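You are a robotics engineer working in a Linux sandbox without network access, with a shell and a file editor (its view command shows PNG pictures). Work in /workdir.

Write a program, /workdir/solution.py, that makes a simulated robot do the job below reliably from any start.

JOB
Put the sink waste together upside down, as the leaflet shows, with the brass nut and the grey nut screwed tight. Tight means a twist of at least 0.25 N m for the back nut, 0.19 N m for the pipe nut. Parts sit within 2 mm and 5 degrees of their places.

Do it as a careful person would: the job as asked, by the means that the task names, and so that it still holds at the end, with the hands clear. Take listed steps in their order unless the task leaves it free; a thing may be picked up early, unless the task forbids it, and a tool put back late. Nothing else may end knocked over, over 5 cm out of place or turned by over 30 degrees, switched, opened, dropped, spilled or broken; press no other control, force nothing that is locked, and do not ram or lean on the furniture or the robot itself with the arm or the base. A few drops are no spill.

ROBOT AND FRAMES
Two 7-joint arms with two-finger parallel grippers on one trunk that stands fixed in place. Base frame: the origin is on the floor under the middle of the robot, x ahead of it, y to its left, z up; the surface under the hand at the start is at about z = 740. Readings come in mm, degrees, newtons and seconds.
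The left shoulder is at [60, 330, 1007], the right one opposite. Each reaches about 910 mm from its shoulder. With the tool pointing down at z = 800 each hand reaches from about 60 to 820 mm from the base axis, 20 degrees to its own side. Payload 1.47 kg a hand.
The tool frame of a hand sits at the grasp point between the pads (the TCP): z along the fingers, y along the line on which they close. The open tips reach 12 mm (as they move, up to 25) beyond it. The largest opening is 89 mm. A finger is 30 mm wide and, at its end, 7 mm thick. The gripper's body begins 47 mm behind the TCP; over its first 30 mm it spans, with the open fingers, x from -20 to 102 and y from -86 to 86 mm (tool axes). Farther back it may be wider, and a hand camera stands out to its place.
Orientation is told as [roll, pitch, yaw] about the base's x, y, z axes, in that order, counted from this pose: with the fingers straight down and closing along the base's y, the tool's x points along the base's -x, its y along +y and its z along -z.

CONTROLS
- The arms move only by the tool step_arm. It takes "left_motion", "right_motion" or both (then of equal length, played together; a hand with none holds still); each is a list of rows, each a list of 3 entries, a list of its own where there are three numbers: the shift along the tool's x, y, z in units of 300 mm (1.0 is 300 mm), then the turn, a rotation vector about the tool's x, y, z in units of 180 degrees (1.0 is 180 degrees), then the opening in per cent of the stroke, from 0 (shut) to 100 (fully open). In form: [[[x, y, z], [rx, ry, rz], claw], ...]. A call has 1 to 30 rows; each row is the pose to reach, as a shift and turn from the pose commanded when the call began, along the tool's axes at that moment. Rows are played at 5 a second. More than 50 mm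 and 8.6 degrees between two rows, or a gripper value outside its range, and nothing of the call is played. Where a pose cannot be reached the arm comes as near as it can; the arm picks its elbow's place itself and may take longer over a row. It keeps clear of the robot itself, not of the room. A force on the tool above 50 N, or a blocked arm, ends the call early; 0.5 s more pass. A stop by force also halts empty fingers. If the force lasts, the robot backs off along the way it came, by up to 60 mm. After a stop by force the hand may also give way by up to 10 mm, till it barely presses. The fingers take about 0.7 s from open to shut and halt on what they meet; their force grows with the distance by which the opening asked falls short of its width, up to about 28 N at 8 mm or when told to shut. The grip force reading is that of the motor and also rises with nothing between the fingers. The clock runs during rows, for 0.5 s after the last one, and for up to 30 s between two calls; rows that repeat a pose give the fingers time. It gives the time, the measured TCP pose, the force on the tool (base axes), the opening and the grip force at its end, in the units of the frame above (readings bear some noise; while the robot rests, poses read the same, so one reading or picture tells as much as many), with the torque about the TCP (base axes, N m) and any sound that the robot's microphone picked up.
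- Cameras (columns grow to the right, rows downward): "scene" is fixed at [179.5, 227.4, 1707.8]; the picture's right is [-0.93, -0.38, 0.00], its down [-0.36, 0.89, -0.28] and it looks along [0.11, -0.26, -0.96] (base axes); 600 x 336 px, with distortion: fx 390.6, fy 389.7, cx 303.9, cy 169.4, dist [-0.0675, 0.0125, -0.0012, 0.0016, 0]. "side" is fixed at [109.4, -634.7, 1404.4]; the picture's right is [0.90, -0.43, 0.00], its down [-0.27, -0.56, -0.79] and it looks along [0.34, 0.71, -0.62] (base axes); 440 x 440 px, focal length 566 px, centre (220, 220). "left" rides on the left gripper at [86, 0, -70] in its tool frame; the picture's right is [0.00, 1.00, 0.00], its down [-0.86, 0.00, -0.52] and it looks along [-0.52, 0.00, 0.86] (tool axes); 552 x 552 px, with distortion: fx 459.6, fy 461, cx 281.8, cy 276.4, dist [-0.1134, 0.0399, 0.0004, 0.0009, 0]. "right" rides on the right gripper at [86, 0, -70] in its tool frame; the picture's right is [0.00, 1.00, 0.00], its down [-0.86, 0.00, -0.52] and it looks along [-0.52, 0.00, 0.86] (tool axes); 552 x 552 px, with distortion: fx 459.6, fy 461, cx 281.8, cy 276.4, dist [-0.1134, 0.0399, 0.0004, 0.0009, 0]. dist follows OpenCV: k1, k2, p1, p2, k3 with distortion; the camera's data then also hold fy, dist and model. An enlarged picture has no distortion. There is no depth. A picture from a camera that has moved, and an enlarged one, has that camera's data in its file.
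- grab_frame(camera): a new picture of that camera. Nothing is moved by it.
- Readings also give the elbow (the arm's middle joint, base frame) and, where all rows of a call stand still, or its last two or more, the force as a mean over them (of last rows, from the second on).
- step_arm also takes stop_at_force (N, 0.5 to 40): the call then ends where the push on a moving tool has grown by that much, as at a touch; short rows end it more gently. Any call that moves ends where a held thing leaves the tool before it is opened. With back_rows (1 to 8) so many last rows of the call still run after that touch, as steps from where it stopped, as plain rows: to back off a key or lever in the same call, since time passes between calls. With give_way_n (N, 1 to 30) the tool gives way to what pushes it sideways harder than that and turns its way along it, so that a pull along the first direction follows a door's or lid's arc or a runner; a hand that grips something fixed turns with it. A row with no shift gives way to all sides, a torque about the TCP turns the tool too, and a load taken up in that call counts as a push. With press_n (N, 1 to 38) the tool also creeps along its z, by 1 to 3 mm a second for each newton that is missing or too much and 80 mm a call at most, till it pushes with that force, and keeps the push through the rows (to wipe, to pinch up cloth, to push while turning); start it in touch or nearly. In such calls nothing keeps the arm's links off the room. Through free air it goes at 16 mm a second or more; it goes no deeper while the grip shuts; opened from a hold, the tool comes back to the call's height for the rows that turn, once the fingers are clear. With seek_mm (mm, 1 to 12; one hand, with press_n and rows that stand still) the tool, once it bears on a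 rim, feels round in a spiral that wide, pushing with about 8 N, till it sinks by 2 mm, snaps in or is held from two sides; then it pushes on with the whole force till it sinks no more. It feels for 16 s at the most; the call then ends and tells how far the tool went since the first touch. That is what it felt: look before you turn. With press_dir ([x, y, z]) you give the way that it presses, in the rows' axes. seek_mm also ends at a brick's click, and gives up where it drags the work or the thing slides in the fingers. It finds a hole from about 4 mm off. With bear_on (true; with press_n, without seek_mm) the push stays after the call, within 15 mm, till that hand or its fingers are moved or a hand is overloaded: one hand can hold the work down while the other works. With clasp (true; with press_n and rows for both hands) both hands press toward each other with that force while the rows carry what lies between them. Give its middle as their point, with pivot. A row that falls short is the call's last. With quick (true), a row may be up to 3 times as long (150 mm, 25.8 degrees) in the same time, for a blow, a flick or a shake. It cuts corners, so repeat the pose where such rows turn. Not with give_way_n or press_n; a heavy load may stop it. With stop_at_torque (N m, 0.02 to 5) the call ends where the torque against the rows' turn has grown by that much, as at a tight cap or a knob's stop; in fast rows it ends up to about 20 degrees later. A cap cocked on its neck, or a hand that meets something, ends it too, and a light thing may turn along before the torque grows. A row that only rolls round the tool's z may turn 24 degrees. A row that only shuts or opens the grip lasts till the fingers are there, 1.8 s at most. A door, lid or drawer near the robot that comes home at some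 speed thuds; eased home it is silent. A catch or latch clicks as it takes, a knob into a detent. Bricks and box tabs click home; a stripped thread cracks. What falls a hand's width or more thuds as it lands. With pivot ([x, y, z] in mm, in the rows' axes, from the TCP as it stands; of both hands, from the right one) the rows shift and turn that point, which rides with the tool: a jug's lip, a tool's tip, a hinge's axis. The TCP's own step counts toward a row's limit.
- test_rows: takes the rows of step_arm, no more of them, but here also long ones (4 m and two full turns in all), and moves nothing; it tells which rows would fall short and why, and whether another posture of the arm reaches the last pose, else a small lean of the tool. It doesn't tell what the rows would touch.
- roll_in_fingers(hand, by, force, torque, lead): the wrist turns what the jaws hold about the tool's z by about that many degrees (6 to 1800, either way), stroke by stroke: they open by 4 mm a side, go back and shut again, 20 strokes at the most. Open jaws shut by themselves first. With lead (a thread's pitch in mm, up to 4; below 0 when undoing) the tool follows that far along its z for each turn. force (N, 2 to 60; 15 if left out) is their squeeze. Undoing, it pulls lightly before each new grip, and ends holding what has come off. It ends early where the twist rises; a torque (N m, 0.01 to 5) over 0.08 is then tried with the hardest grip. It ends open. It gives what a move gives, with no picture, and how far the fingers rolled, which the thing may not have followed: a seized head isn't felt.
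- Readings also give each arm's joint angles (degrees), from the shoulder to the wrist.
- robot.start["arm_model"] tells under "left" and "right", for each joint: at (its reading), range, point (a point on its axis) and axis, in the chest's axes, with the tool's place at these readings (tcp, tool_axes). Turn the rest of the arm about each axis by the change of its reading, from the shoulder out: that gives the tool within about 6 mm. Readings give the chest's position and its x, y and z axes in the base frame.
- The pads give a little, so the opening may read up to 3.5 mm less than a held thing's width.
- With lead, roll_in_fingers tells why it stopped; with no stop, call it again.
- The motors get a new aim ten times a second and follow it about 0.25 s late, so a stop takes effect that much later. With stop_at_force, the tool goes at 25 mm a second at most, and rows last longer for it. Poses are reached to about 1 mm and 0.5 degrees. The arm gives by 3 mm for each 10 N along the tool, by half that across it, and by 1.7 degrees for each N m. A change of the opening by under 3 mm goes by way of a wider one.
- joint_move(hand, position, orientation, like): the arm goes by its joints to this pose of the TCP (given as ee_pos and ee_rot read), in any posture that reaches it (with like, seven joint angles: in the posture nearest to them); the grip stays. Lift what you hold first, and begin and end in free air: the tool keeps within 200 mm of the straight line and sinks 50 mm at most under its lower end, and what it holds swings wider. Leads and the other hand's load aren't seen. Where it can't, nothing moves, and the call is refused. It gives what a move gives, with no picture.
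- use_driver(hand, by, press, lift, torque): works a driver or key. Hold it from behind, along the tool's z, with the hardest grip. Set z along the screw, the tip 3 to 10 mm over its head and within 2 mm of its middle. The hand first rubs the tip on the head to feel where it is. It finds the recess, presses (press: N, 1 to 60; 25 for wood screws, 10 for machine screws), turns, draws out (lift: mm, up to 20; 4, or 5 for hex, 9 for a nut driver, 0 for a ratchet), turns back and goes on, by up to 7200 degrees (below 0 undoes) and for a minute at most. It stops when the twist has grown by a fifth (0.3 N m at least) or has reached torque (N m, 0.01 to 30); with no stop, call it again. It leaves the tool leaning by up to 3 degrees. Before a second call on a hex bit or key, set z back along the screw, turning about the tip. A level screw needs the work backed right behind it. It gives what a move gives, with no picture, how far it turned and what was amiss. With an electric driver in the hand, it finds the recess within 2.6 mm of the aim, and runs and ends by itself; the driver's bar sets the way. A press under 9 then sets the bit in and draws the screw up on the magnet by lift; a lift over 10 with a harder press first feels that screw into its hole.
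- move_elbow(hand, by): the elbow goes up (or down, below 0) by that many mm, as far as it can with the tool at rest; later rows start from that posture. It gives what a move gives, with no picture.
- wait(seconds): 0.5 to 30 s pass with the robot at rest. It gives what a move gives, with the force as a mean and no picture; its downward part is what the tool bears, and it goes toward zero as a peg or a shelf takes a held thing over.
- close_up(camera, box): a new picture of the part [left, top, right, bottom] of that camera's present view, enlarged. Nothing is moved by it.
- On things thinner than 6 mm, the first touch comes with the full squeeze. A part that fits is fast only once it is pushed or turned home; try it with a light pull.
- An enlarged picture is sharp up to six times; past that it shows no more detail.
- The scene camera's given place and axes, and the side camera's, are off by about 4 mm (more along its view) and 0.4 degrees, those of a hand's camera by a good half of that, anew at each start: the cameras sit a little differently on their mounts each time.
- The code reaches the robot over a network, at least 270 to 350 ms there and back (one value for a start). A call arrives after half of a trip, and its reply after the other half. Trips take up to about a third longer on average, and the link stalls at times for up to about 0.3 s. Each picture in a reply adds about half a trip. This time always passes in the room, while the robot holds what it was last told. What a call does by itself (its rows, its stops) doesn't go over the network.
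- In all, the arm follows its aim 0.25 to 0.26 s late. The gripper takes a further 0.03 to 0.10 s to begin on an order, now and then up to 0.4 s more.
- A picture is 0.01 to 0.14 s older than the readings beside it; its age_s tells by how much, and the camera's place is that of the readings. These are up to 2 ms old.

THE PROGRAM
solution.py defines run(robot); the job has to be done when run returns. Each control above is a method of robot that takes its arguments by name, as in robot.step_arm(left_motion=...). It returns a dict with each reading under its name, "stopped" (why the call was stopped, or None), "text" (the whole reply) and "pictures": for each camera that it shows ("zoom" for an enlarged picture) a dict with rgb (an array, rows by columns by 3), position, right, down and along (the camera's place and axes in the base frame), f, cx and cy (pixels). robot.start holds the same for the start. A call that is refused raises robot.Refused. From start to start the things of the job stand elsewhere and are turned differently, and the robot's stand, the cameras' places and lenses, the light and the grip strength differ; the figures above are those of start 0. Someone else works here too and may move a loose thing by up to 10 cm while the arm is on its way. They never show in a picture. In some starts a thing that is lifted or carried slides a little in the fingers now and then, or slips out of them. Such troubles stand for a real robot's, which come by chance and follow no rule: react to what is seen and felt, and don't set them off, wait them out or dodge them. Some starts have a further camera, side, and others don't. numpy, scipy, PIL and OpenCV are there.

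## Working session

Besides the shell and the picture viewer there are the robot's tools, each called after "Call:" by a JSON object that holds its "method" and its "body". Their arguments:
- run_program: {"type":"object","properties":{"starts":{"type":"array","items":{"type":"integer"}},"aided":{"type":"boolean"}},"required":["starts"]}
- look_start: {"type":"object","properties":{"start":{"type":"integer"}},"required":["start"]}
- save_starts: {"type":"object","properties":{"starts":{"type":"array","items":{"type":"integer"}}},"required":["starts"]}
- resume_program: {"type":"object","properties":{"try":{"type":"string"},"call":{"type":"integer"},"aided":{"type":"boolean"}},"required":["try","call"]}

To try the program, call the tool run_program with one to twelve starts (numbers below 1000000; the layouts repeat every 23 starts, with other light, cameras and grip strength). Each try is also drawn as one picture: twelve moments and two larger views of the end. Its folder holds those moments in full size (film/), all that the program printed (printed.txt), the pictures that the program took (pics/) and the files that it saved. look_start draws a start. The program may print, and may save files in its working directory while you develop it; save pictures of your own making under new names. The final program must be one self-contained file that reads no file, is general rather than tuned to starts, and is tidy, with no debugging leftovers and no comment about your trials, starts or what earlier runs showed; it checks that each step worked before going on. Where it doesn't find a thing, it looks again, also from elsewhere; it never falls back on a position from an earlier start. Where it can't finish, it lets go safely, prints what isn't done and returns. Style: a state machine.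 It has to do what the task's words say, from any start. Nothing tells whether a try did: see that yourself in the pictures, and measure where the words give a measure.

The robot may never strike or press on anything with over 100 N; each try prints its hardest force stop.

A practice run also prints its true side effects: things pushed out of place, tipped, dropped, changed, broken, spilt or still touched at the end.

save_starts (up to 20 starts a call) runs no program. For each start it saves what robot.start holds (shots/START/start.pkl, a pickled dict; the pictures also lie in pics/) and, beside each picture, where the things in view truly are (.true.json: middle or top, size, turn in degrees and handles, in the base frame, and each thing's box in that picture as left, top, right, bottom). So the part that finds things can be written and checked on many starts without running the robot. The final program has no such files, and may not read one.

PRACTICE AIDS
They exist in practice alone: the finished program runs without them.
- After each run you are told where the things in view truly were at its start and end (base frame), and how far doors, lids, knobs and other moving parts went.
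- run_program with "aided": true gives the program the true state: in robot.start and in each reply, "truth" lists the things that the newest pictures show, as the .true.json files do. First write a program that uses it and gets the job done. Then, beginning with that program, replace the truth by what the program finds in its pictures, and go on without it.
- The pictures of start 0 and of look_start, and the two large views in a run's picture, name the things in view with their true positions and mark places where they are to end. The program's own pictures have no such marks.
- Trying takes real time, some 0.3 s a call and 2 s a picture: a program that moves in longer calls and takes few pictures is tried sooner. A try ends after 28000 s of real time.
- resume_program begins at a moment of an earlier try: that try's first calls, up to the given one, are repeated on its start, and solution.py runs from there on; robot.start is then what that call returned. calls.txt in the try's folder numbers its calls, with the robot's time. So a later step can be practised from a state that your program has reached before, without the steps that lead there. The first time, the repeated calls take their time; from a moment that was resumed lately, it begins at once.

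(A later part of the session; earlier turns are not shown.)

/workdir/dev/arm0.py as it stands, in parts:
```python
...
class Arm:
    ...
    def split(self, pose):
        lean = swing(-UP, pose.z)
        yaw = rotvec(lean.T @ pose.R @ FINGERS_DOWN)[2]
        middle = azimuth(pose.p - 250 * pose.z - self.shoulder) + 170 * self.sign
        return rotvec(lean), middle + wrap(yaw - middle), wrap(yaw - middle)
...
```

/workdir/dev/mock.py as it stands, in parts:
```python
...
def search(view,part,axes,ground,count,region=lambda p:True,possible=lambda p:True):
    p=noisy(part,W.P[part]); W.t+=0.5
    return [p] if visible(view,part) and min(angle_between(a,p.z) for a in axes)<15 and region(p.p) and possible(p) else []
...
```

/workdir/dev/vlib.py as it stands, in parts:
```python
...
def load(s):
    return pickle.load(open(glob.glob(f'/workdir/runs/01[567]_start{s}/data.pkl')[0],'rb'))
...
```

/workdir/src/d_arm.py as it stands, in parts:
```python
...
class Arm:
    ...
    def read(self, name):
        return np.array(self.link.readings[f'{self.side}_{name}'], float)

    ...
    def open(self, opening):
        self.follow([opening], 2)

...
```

```bash
cd /workdir; cp -r src src_v9; cat > dev/ov2.sh <<'E'
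# ov2.sh 037 : setbacks and rare states of a run
for d in runs/$1_*; do echo "== $d $(grep -c 'STATE approach' $d/printed.txt) appr, $(grep -c 'STATE align' $d/printed.txt) align, $(grep -c 'STATE tighten' $d/printed.txt) tighten, seeks $(grep -c 'eek_mm' $d/printed.txt) $(grep -o 'STATE \(shake_down\|set_down\|make_room\|check_top\|find_part\)' $d/printed.txt | sort | uniq -c | tr '\n' ' ')"; grep "Setback\|Not done\|EXP\|REFUSED" $d/printed.txt | cut -c1-150; grep -o "heard: [^']*\|the [a-z]* [a-z ]* leant[^']*" $d/printed.txt | sort | uniq -c; done
E
sh dev/ov2.sh 037; grep -A14 "STATE tighten" runs/037_start157/printed.txt | sed 's/ q \[[^]]*\]//' | cut -c1-170
```

```text
== runs/037_start152 8 appr, 8 align, 2 tighten, seeks 0 
== runs/037_start153 10 appr, 8 align, 2 tighten, seeks 0 
== runs/037_start154 9 appr, 9 align, 2 tighten, seeks 0       1 STATE find_part 
Setback: the right hand was stopped on its way
== runs/037_start155 8 appr, 8 align, 2 tighten, seeks 0 
== runs/037_start156 10 appr, 8 align, 2 tighten, seeks 0       1 STATE find_part 
== runs/037_start157 8 appr, 8 align, 2 tighten, seeks 2       1 STATE shake_down 
== runs/037_start158 9 appr, 8 align, 2 tighten, seeks 0 
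== runs/037_start159 8 appr, 8 align, 2 tighten, seeks 1 
== runs/037_start160 8 appr, 8 align, 2 tighten, seeks 1 
== runs/037_start161 8 appr, 8 align, 2 tighten, seeks 0 
== runs/037_start162 9 appr, 11 align, 2 tighten, seeks 3       1 STATE check_top       1 STATE find_part       1 STATE set_down 
Setback: the cone seal sticks on its way down
== runs/037_start163 9 appr, 8 align, 2 tighten, seeks 0 
STATE tighten back nut t298.4 cpu29
      l step_5 t300.2 [429.9, 89.9, 783.7] [0.0, 0.1, -110.0] F [-1.31, 0.55, 30.85] T [-0.01, 0.11, 0.2] g 60.8 28.6   
      l step_4 t301.8 [429.9, 89.8, 783.7] [0.0, 0.3, -110.1] F [-3.35, 1.39, 37.54] T [-0.08, 0.0, -0.01] g 60.8 27.6   
      l step_11 t306.4 [430.9, 89.1, 783.5] [-0.1, 0.1, -139.4] F [-3.4, 5.2, 37.0] T [-0.65, -0.54, 0.25] g 60.8 28.0   torque=0.50
      l step_4 t308.1 [429.5, 89.7, 783.7] [0.0, 0.1, -139.6] F [1.3, 0.0, 0.8] T [-0.13, -0.07, 0.01] g 60.8 27.5   
      l step_6 t310.1 [430.0, 89.3, 783.5] [0.0, 0.1, -139.7] F [-2.61, 3.04, 32.37] T [-0.61, -0.47, -0.05] g 60.8 28.4   
      l step_4 t311.8 [429.9, 89.4, 783.4] [0.0, 0.1, -139.6] F [-2.01, 1.68, 37.12] T [-0.71, -0.54, -0.03] g 60.8 28.3   
      l step_6 t313.0 [430.4, 89.2, 783.6] [0.0, 0.3, -140.3] F [-0.8, 1.1, 2.7] T [-0.07, -0.07, 0.0] g 60.8 27.8 STOP2 TORQUE  torque=0.31
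      l step_2 t314.2 [430.3, 89.1, 783.6] [0.0, 0.3, -140.2] F [0.4, 1.6, 2.4] T [-0.1, 0.04, 0.02] g 60.8 27.9   
      l step_4 t316.1 [429.8, 89.8, 785.5] [0.0, 0.0, -140.3] F [-0.4, 0.0, 0.5] T [-0.01, -0.01, 0.01] g 77.5 0.0   
STATE check back nut t316.1 cpu30
      l step_9 t319.0 [441.7, 95.9, 868.8] [-0.2, 0.0, -150.3] F [-0.23, 0.25, 0.28] T [0.04, -0.04, -0.03] g 88.9 0.1   
STATE check_nut back nut t319.0 cpu30
    SEE v42 back nut 0.70 [429.1  89.3 768.8] tilt 0.0 
STATE approach collar seal t319.0 cpu30
--
STATE tighten pipe nut t573.2 cpu40
      l step_8 t576.6 [427.2, 92.5, 845.0] [-0.2, 43.2, 99.7] F [-0.16, -0.2, 0.14] T [0.0, 0.0, -0.03] g 37.1 0.2   
      l step_3 t578.0 [428.2, 91.9, 845.8] [-0.2, 43.2, 99.7] F [0.1, -0.31, -0.28] T [0.02, -0.01, -0.01] g 37.1 0.0   
      l step_3 t579.4 [429.4, 93.2, 842.4] [0.3, 42.9, 100.3] F [0.7, 0.7, 0.5] T [-0.01, -0.02, 0.01] g 37.1 0.0   
      l step_8 t581.7 [429.4, 92.3, 837.9] [0.1, 42.9, 100.1] F [0.2, 0.3, -0.1] T [0.04, 0.0, 0.01] g 37.1 0.0 STOP7 TOUCH  _force=5.00
      l step_6 t583.7 [429.5, 93.1, 837.2] [-0.1, 43.1, 99.9] F [0.36, -5.14, 31.7] T [-0.09, 0.11, 0.1] g 37.6 0.4   
      l step_4 t585.3 [429.5, 93.2, 837.2] [-0.2, 43.2, 99.9] F [0.22, -4.54, 35.81] T [-0.11, 0.19, 0.03] g 37.6 0.2   
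      l step_11 t588.4 [430.5, 94.6, 837.5] [0.2, 43.4, 86.1] F [0.2, -0.1, -0.2] T [0.01, -0.01, -0.02] g 37.1 0.0 STOP7 TORQUE  torque=0.38
      l step_2 t589.6 [430.8, 93.7, 837.6] [0.2, 42.8, 86.1] F [-0.8, 1.1, 2.4] T [0.01, 0.0, 0.02] g 37.1 0.1   
      l step_6 t591.6 [430.9, 93.9, 837.0] [-0.2, 43.3, 85.7] F [0.72, -4.19, 35.22] T [-0.31, 0.08, 0.1] g 38.0 2.7   
      l step_6 t592.8 [430.7, 94.1, 837.4] [0.0, 43.6, 84.9] F [-2.9, 1.4, 4.0] T [0.04, 0.15, -0.09] g 37.4 1.9 STOP2 TORQUE  torque=0.24
      l step_2 t594.5 [431.5, 94.3, 837.7] [-0.3, 42.6, 85.0] F [0.0, 1.6, 4.4] T [-0.02, 0.05, -0.01] g 36.6 0.1   
      l step_4 t596.6 [430.0, 93.6, 838.5] [-0.3, 42.6, 85.0] F [0.2, -0.1, 0.1] T [0.0, -0.01, 0.0] g 68.7 0.1   
STATE check pipe nut t596.6 cpu40
      l step_7 t598.9 [430.0, 92.1, 968.0] [0.0, 42.7, 84.9] F [0.0, 0.03, 0.33] T [-0.01, 0.02, 0.02] g 68.7 0.0   
```

View /workdir/runs/037_start162/film.png

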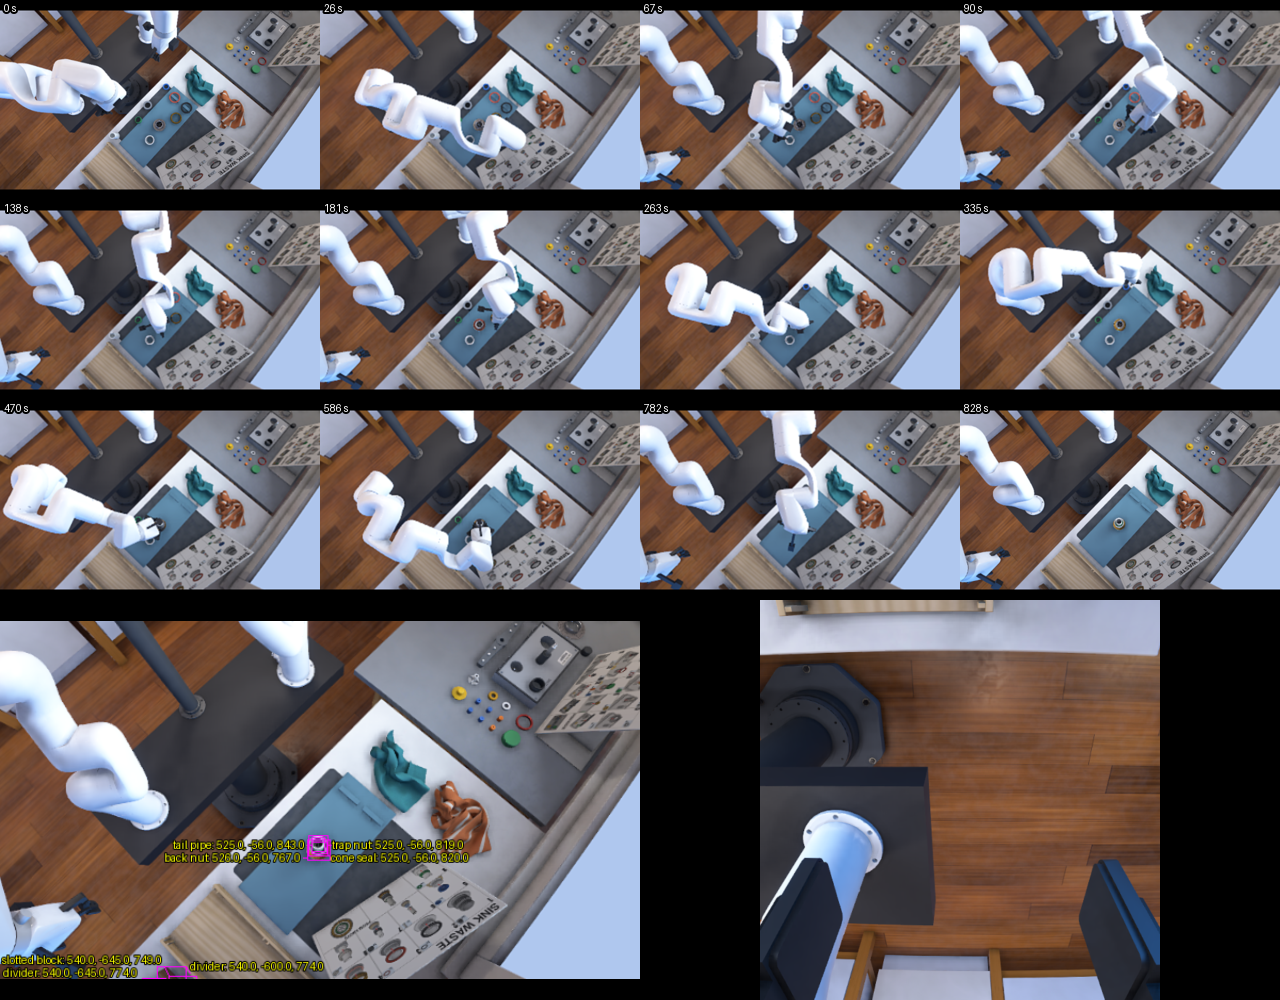

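```bash
cd /workdir && cat > dev/s3.py <<'E'
import re,glob,sys
for f in sorted(sum((glob.glob(f'runs/{a}*/printed.txt') for a in sys.argv[1:]),[])):
    L=open(f).read().split('\n'); out=[]
    for i,l in enumerate(L):
        if l.startswith('STATE tighten'):
            j=i+1; s=l.split()[2]+':'; last=None
            while j<len(L) and L[j].startswith('      '):
                m=re.search(r'^\s+(\w) \S+ t\S+ \[([^]]*)\] \[([^]]*)\] F \[([^]]*)\] T \[([^]]*)\] g (\S+) (\S+)',L[j])
                r=[float(x) for x in m[3].split(',')]; Fz=float(m[4].split(',')[2]); T=float(m[5].split(',')[2])
                if 'torque=' in L[j]:
                    st=re.search(r'STOP(\d+) (\w+)',L[j])
                    s+=f" [F{last[1]:.0f} T0{last[2]:+.2f} {(last[0]-r[2]+180)%360-180:4.1f}° "+(f"stop{st[1]}{'' if st[2]=='TORQUE' else '!'}" if st else f"T{T:.2f} F{Fz:.0f}")+"]"
                    gf=m[7]
                last=(r[2],Fz,T); j+=1
            out.append(s+(f" g{gf}" if 'back' in s else ''))
    print(f[5:17].replace('_start',' '),' | '.join(out))
E
python dev/s3.py 034 036 037
```

```text
034 108 back: [F37 T0+0.06 29.2° T0.49 F38] [F38 T0-0.14  0.6° stop2] g27.9 | pipe: [F33 T0+0.11 13.7° stop6] [F35 T0+0.14  0.7° stop2]
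034 109 back: [F35 T0+0.06 29.1° T0.42 F33] [F39 T0-0.24  1.1° stop2] g27.4 | pipe: [F34 T0+0.04 22.6° stop9] [F36 T0+0.06  0.6° stop2]
034 110 back: [F39 T0-0.04 29.2° T0.47 F38] [F38 T0+0.24  2.2° stop3] g26.7 | pipe: [F36 T0+0.06 11.4° stop5] [F34 T0+0.09  0.1° stop2]
034 111 back: [F39 T0-0.18  4.2° stop3] [F36 T0-0.01  0.4° stop2] g27.9 | pipe: [F35 T0+0.08 13.5° stop7] [F34 T0+0.16  3.7° stop3]
034 112 back: [F37 T0-0.10 29.0° T0.32 F33] [F42 T0+0.20 14.3° T0.26 F37] g28.5 | back: [F37 T0+0.20 10.9° stop5!] [F35 T0-0.16  2.3° stop3] g27.8 | pipe: [F36 T0+0.10 17.6° stop8] [F34 T0+0.10  1.2° stop2]
034 113 back: [F38 T0-0.01 26.8° stop11] [F36 T0+0.01  0.3° stop2] g27.5
034 114 back: [F39 T0-0.13 29.0° T0.46 F37] [F38 T0+0.10 14.2° T0.48 F36] g26.5 | back: [F36 T0+0.11 29.1° T0.13 F31] [F37 T0+0.10  2.0° stop3!] g27.0 | back: [F37 T0+0.00 29.0° T0.33 F34] [F40 T0+0.11 14.0° T0.37 F34] g26.9 | back: [F42 T0+0.07  3.9° stop3] [F34 T0+0.01  0.5° stop2] g26.7 | pipe: [F34 T0+0.12 17.8° stop8] [F34 T0+0.10  0.8° stop2]
034 115 back: [F36 T0+0.00  4.0° stop3] [F38 T0-0.07  0.5° stop2] g27.7 | pipe: [F35 T0-0.08 15.3° stop8] [F36 T0-0.14  0.3° stop2]
034 116 back: [F39 T0+0.03 10.8° stop5] [F36 T0-0.07  0.6° stop2] g21.8 | pipe: [F36 T0+0.04 17.0° stop8] [F34 T0+0.08  1.8° stop3]
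034 117 back: [F36 T0+0.00  7.7° stop4] [F38 T0-0.04  0.4° stop2] g27.7 | pipe: [F36 T0-0.09 14.3° stop8] [F36 T0-0.11 -0.1° stop2]
034 118 back: g0.1 | back: [F36 T0+0.06  9.7° stop6] g28.3 | back: g28.3 | back: g28.3 | back: g28.3 | back: g28.3 | back: [F36 T0+0.00 29.2° T0.21 F33] [F38 T0+0.17  1.0° stop2] g28.0 | pipe: [F34 T0+0.10 13.5° stop6] [F34 T0+0.11  0.1° stop2]
034 119 back: [F39 T0+0.03  3.9° stop3] [F38 T0+0.02  0.2° stop2] g27.7 | pipe: [F34 T0-0.06  7.7° stop4] [F35 T0+0.04  0.7° stop2]
036 140 back: [F35 T0+0.00 29.4° T0.25 F36] [F39 T0-0.01  4.4° stop3] g28.0 | pipe: [F36 T0+0.08 14.9° stop7] [F35 T0+0.12  0.6° stop2]
036 141 back: [F35 T0-0.25 29.1° T0.29 F39] [F36 T0+0.02  4.2° stop3] g27.6 | pipe: [F34 T0+0.19 28.9° T0.43 F38] [F35 T0+0.04  1.1° stop2]
036 142 back: [F38 T0-0.03  7.7° stop4] [F36 T0+0.00  0.8° stop3] g27.6 | pipe: [F35 T0+0.00 14.6° stop8] [F37 T0+0.07  0.1° stop2]
036 143 back: [F39 T0+0.04 24.6° stop10] [F37 T0-0.05  0.3° stop2] g21.4 | pipe: [F33 T0+0.07 29.9° T0.17 F30] [F34 T0+0.08  1.0° stop2]
036 144 back: [F36 T0+0.01 29.0° T0.41 F34] [F35 T0-0.05  0.0° stop2] g27.7 | pipe: [F35 T0+0.07 17.2° stop8] [F34 T0+0.06  0.8° stop2]
036 145 back: [F38 T0+0.16 11.1° stop6] [F36 T0+0.02  0.4° stop2] g21.0 | pipe: [F34 T0+0.05 14.5° stop8] [F35 T0+0.11  0.8° stop2]
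036 146 back: [F36 T0+0.01 29.1° T0.46 F38] [F35 T0+0.14  0.0° stop2] g28.0 | pipe: [F34 T0+0.10 18.9° stop8] [F36 T0+0.13  0.4° stop2]
036 147 back: [F36 T0-0.15 28.9° T0.36 F33] [F36 T0-0.09  4.2° stop3] g28.0 | pipe: [F35 T0-0.22 12.6° stop7] [F35 T0-0.06  0.2° stop2]
036 148 back: [F38 T0+0.00  6.0° stop3] [F37 T0+0.14 13.9° T0.34 F36] g28.4 | back: [F35 T0+0.15 29.6° T0.22 F37] [F38 T0+0.10  0.5° stop2] g27.0 | pipe: [F37 T0+0.09  7.0° stop5] [F34 T0+0.14  0.5° stop2]
036 149 back: [F38 T0-0.01 17.6° stop9!] [F35 T0-0.02  0.6° stop2] g28.0 | pipe: [F36 T0+0.01 13.5° stop7] [F36 T0-0.14  0.3° stop2]
036 150 back: [F39 T0+0.02  5.5° stop3] [F38 T0-0.08  7.6° stop4] g28.0
036 151 back: [F37 T0+0.00  9.3° stop5] [F38 T0-0.06  0.6° stop2] g23.7 | pipe: [F35 T0-0.04 15.4° stop8] [F35 T0+0.04  0.4° stop2]
037 152 back: [F36 T0-0.01 29.0° T0.44 F36] [F35 T0+0.11  0.2° stop2] g27.5 | pipe: [F36 T0+0.03 21.0° stop9] [F35 T0+0.05  0.2° stop2]
037 153 back: [F38 T0+0.01  3.9° stop3] [F36 T0+0.14  1.7° stop3] g27.7 | pipe: [F36 T0-0.01 18.6° stop9] [F36 T0+0.19  1.7° stop3]
037 154 back: [F37 T0-0.02 29.1° T0.51 F39] [F36 T0-0.12  0.6° stop2] g28.2 | pipe: [F36 T0+0.03 12.3° stop6] [F35 T0+0.08  3.1° stop3]
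037 155 back: [F39 T0+0.03  4.0° stop3] [F37 T0-0.10  0.4° stop2] g27.2 | pipe: [F34 T0-0.05 13.5° stop7] [F36 T0-0.04  0.5° stop2]
037 156 back: [F37 T0+0.04 28.9° T0.36 F35] [F37 T0-0.03  0.4° stop2] g20.4 | pipe: [F34 T0+0.10 28.3° stop11] [F35 T0+0.10  0.3° stop2]
037 157 back: [F38 T0-0.01 29.3° T0.25 F37] [F37 T0-0.03  0.7° stop2] g27.8 | pipe: [F36 T0+0.03 13.8° stop7] [F35 T0+0.10  0.8° stop2]
037 158 back: [F38 T0-0.03  4.4° stop3] [F36 T0+0.06  0.3° stop2] g21.5 | pipe: [F34 T0+0.05 25.2° stop11] [F36 T0-0.09  1.7° stop3]
037 159 back: [F38 T0-0.18 28.7° T0.38 F33] [F35 T0+0.15  0.5° stop2] g22.6 | pipe: [F36 T0+0.10 17.7° stop8] [F34 T0-0.09  0.4° stop2]
037 160 back: [F37 T0+0.24 29.1° T0.31 F34] [F38 T0+0.11  0.9° stop2] g28.0 | pipe: [F35 T0+0.11 13.4° stop6] [F35 T0+0.03  0.7° stop2]
037 161 back: [F39 T0-0.01 29.0° T0.29 F34] [F36 T0+0.02  0.4° stop2] g27.9 | pipe: [F36 T0-0.06 13.7° stop8] [F34 T0+0.07  0.7° stop2]
037 162 back: [F39 T0+0.00  4.9° stop3] [F37 T0-0.12  0.3° stop2] g26.2 | pipe: [F33 T0-0.10 28.4° T0.34 F34] [F35 T0-0.13 -0.2° stop2]
037 163 back: [F38 T0+0.01 24.9° stop11] [F38 T0+0.01  0.4° stop2] g20.0 | pipe: [F35 T0-0.19 12.8° stop7] [F36 T0-0.09 -0.1° stop2]
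```

```bash
cd /workdir && cat dev/nuts.py | head -40; ls runs | cut -c1-3 | uniq -c | tr '\n' ' '; python - <<'E'
import pickle,glob
for n in (45,50,55,60,61,62,63,64):
    d=pickle.load(open(f'/workdir/runs/036_start150/v{n:03d}.pkl','rb'))
    print(n,{k:v for k,v in d['truth'].items() if k in('sink waste','back nut')})
E
```

```text
import sys,re,glob
for f in sorted(glob.glob(f'runs/{sys.argv[1]}_start*/printed.txt')):
    print('==',f); st=''; out=[]; prev=None
    for l in open(f):
        if l.startswith('STATE'):
            st=l.split()[1]
            if st in('reach_nut',): out.append('\n  '+' '.join(l.split()[2:5]))
            continue
        m=re.match(r'\s+(\w) step_(\d+) t([\d.]+) (\[.*?\]) (\[.*?\]) F (\[.*?\]) T (\[.*?\]) g (\S+) (\S+)',l)
        if m:
            p,r,F,T=[eval(m.group(i)) for i in (4,5,6,7)]
            if 'torque=0.10' in l:
                out.append(('S' if 'TORQUE' in l else 's')+(f'{(prev[1][2]-r[2]+30)%360-30:.0f}' if 'TORQUE' in l else ''))
            elif 'ress_n' in l and 'torque=' in l:
                out.append(f"[{'STOP' if 'TORQUE' in l else 'run'} {(prev[1][2]-r[2]+30)%360-30:.0f}deg T0 {prev[3][2]} T{T[2]} d({p[0]-prev[0][0]:.0f},{p[1]-prev[0][1]:.0f})]")
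            prev=p,r,F,T
        if 'REL' in l: out.append('rel'+l.split()[-1])
        if 'Setback' in l: out.append('\n   !!'+l.strip())
    print(' '.join(out)[:int(sys.argv[2]) if len(sys.argv)>2 else 1500])
      1 003       1 004       1 005       1 006       1 007       1 008       1 009       1 010       1 011       1 012       1 013       1 014       2 015      12 016      11 017       1 018       1 019       1 020       1 021       1 022       1 023       1 024       2 025      12 026      12 027       1 028       1 029       1 030       1 031       2 032      12 033      12 034      12 035      12 036      12 037 45 {'back nut': {'name': 'back nut', 'centre': [425.0, 87.0, 755.0], 'size': [68.0, 68.0, 15.0], 'yaw': -90.0, 'tilt': 0, 'foot_top_z': [748.0, 763.0]}, 'sink waste': {'name': 'sink waste', 'centre': [380.0, -10.0, 771.0], 'size': [74.0, 74.0, 46.0], 'yaw': -90.0, 'tilt': 0, 'foot_top_z': [748.0, 794.0]}}
50 {'back nut': {'name': 'back nut', 'centre': [459.0, 82.0, 755.0], 'size': [68.0, 68.0, 15.0], 'yaw': -174.0, 'tilt': 180, 'foot_top_z': [748.0, 763.0]}, 'sink waste': {'name': 'sink waste', 'centre': [380.0, -10.0, 771.0], 'size': [74.0, 74.0, 46.0], 'yaw': -90.0, 'tilt': 0, 'foot_top_z': [748.0, 794.0]}}
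55 {'back nut': {'name': 'back nut', 'centre': [465.0, 80.0, 755.0], 'size': [68.0, 68.0, 15.0], 'yaw': -86.0, 'tilt': 0, 'foot_top_z': [748.0, 763.0]}, 'sink waste': {'name': 'sink waste', 'centre': [380.0, -10.0, 771.0], 'size': [74.0, 74.0, 46.0], 'yaw': -90.0, 'tilt': 0, 'foot_top_z': [748.0, 794.0]}}
60 {'back nut': {'name': 'back nut', 'centre': [380.0, -10.0, 777.0], 'size': [68.0, 68.0, 15.0], 'yaw': -100.0, 'tilt': 0, 'foot_top_z': [769.0, 784.0]}, 'sink waste': {'name': 'sink waste', 'centre': [380.0, -10.0, 771.0], 'size': [74.0, 74.0, 46.0], 'yaw': -90.0, 'tilt': 0, 'foot_top_z': [748.0, 794.0]}}
61 {'back nut': {'name': 'back nut', 'centre': [380.0, -9.0, 767.0], 'size': [68.0, 68.0, 15.0], 'yaw': -128.0, 'tilt': 0, 'foot_top_z': [760.0, 775.0]}, 'sink waste': {'name': 'sink waste', 'centre': [380.0, -9.0, 771.0], 'size': [74.0, 74.0, 46.0], 'yaw': -112.0, 'tilt': 0, 'foot_top_z': [748.0, 794.0]}}
62 {'back nut': {'name': 'back nut', 'centre': [380.0, -9.0, 767.0], 'size': [68.0, 68.0, 15.0], 'yaw': -128.0, 'tilt': 0, 'foot_top_z': [760.0, 775.0]}, 'sink waste': {'name': 'sink waste', 'centre': [380.0, -9.0, 771.0], 'size': [74.0, 74.0, 46.0], 'yaw': -112.0, 'tilt': 0, 'foot_top_z': [748.0, 794.0]}}
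63 {'back nut': {'name': 'back nut', 'centre': [380.0, -9.0, 767.0], 'size': [68.0, 68.0, 15.0], 'yaw': -128.0, 'tilt': 0, 'foot_top_z': [760.0, 775.0]}, 'sink waste': {'name': 'sink waste', 'centre': [380.0, -9.0, 771.0], 'size': [74.0, 74.0, 46.0], 'yaw': -112.0, 'tilt': 0, 'foot_top_z': [748.0, 794.0]}}
64 {'back nut': {'name': 'back nut', 'centre': [380.0, -9.0, 767.0], 'size': [68.0, 68.0, 15.0], 'yaw': -128.0, 'tilt': 0, 'foot_top_z': [760.0, 775.0]}, 'sink waste': {'name': 'sink waste', 'centre': [380.0, -9.0, 771.0], 'size': [74.0, 74.0, 46.0], 'yaw': -112.0, 'tilt': 0, 'foot_top_z': [748.0, 794.0]}}
```

```bash
cd /workdir && cat > dev/s4.py <<'E'
import re,glob,sys,pickle
for f in sorted(sum((glob.glob(f'runs/{a}*/printed.txt') for a in sys.argv[1:]),[])):
    d=f[:-11]; out=[]; st=''; res={}
    for l in open(f):
        if l.startswith('STATE'): st=l.split()[1]; part=' '.join(l.split()[2:4])
        m=re.match(r'\s+SEE v(\d+)',l)
        if m and st in('reach_nut','check_nut'):
            try: T=pickle.load(open(f'{d}v{int(m[1]):03d}.pkl','rb'))['truth']
            except Exception: continue
            if part in T and 'sink waste' in T:
                r=(T[part]['yaw']-T['sink waste']['yaw']+180)%360-180
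                e=f"{st[0]}{r:.0f}(w{T['sink waste']['yaw']:.0f},z{T[part]['centre'][2]:.0f})"
                if e not in res.setdefault(part,[]): res[part].append(e)
    print(f[5:17],' | '.join(k[:4]+' '+' '.join(v) for k,v in res.items()))
E
python dev/s4.py 033 036; python dev/s3.py 033; grep -h "REL" runs/0[12]*/printed.txt | head -5
```

```text
033_start100 back r146(w-89,z777) c141(w-126,z767) | pipe r48(w-126,z805) c48(w-175,z796)
033_start101 back r-163(w-90,z777) c-168(w-102,z767) | pipe r38(w-102,z805) c39(w-119,z796)
033_start102 back r-171(w-90,z777) c-178(w-115,z767) | pipe r-90(w-115,z805) c-90(w-161,z796)
033_start103 back r-15(w-90,z777) c-22(w77,z767) | pipe r-103(w77,z805) c-104(w45,z796)
033_start104 back r-1(w-90,z777) c-6(w-98,z767) | pipe r-84(w-98,z805) c-83(w-118,z796)
033_start105 back r15(w-90,z777) c9(w-102,z767) | pipe r100(w-105,z805) c99(w-124,z796)
033_start106 back r-30(w-90,z777) c-35(w-98,z767) | pipe r33(w-98,z805) c33(w-128,z796)
033_start107 back r-144(w-90,z777) c-150(w0,z767) | pipe r65(w-1,z805) c64(w-22,z796)
033_start96/ 
033_start97/ back r91(w-90,z777) c86(w-95,z767) | pipe r-104(w-94,z805) c-104(w-111,z796)
033_start98/ back r43(w-90,z777) c37(w-111,z767) r37(w-111,z767) c35(w-141,z767) | pipe r3(w-146,z805) c3(w129,z796)
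033_start99/ back r-122(w-90,z777) c-127(w-112,z767) | pipe r-5(w-111,z805) c-5(w-133,z796)
036_start140 back r-17(w-92,z777) c-23(w-142,z767) | pipe r141(w-144,z805) c141(w171,z796)
036_start141 back r25(w-90,z777) c19(w-43,z767) | pipe r106(w-41,z805) c106(w-111,z796)
036_start142 back r120(w-93,z777) c115(w-96,z767) | pipe r166(w-96,z805) c166(w-114,z796)
036_start143 back r135(w-89,z777) c129(w-127,z767) | pipe r-70(w-127,z805) c-59(w-151,z796)
036_start144 back r13(w-90,z777) c7(w-115,z767) | pipe r16(w-115,z805) c16(w-169,z796)
036_start145 back r-76(w-90,z777) c-82(w-106,z767) | pipe r-70(w-106,z805) c-70(w-133,z796)
036_start146 back r102(w-90,z777) c96(w-121,z767) | pipe r56(w-121,z805) c57(w166,z796)
036_start147 back r-168(w-90,z777) c-174(w-125,z767) | pipe r31(w-129,z805) c31(w-157,z796)
036_start148 back r-160(w-90,z777) c-165(w-102,z767) r-165(w-102,z767) c-166(w-131,z767) | pipe r-67(w-131,z805) c-66(w-180,z796)
036_start149 back r-2(w-91,z777) c-8(w-137,z767) | pipe r104(w-137,z805) c104(w-170,z796)
036_start150 back r-10(w-90,z777) c-16(w-112,z767)
036_start151 back r-18(w-90,z777) c-24(w-120,z767) | pipe r148(w-123,z805) c148(w-138,z796)
    REL start back nut (-108.0, [381.0, -8.0, 777.0]) -90.0 rel 18.0 {'tail pipe': 45.0, 'back nut': -108.0, 'parts board': -90.0}
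    REL grip thr 0.2 reached False turned 45 back nut (-114.0, [378.0, -8.0, 777.0]) -88.0 rel 26.0 {'tail pipe': 45.0, 'back nut': -114.0, 'parts board': -90.0}
    REL start back nut (-133.0, [371.0, -6.0, 767.0]) -115.0 rel 18.0 {'tail pipe': 45.0, 'back nut': -133.0, 'parts board': -90.0}
    REL grip thr 0.2 reached True turned 3 back nut (-137.0, [371.0, -4.0, 767.0]) -117.0 rel 20.0 {'tail pipe': 45.0, 'back nut': -137.0, 'parts board': -90.0}
    REL grip thr 0.3 reached True turned 4 back nut (-142.0, [371.0, -5.0, 767.0]) -122.0 rel 20.0 {'tail pipe': 45.0, 'back nut': -142.0, 'parts board': -90.0}Traceback (most recent call last):
  File "/workdir/dev/s3.py", line 15, in <module>
    out.append(s+(f" g{gf}" if 'back' in s else ''))
                       ^^
NameError: name 'gf' is not defined. Did you mean: 'f'?
```

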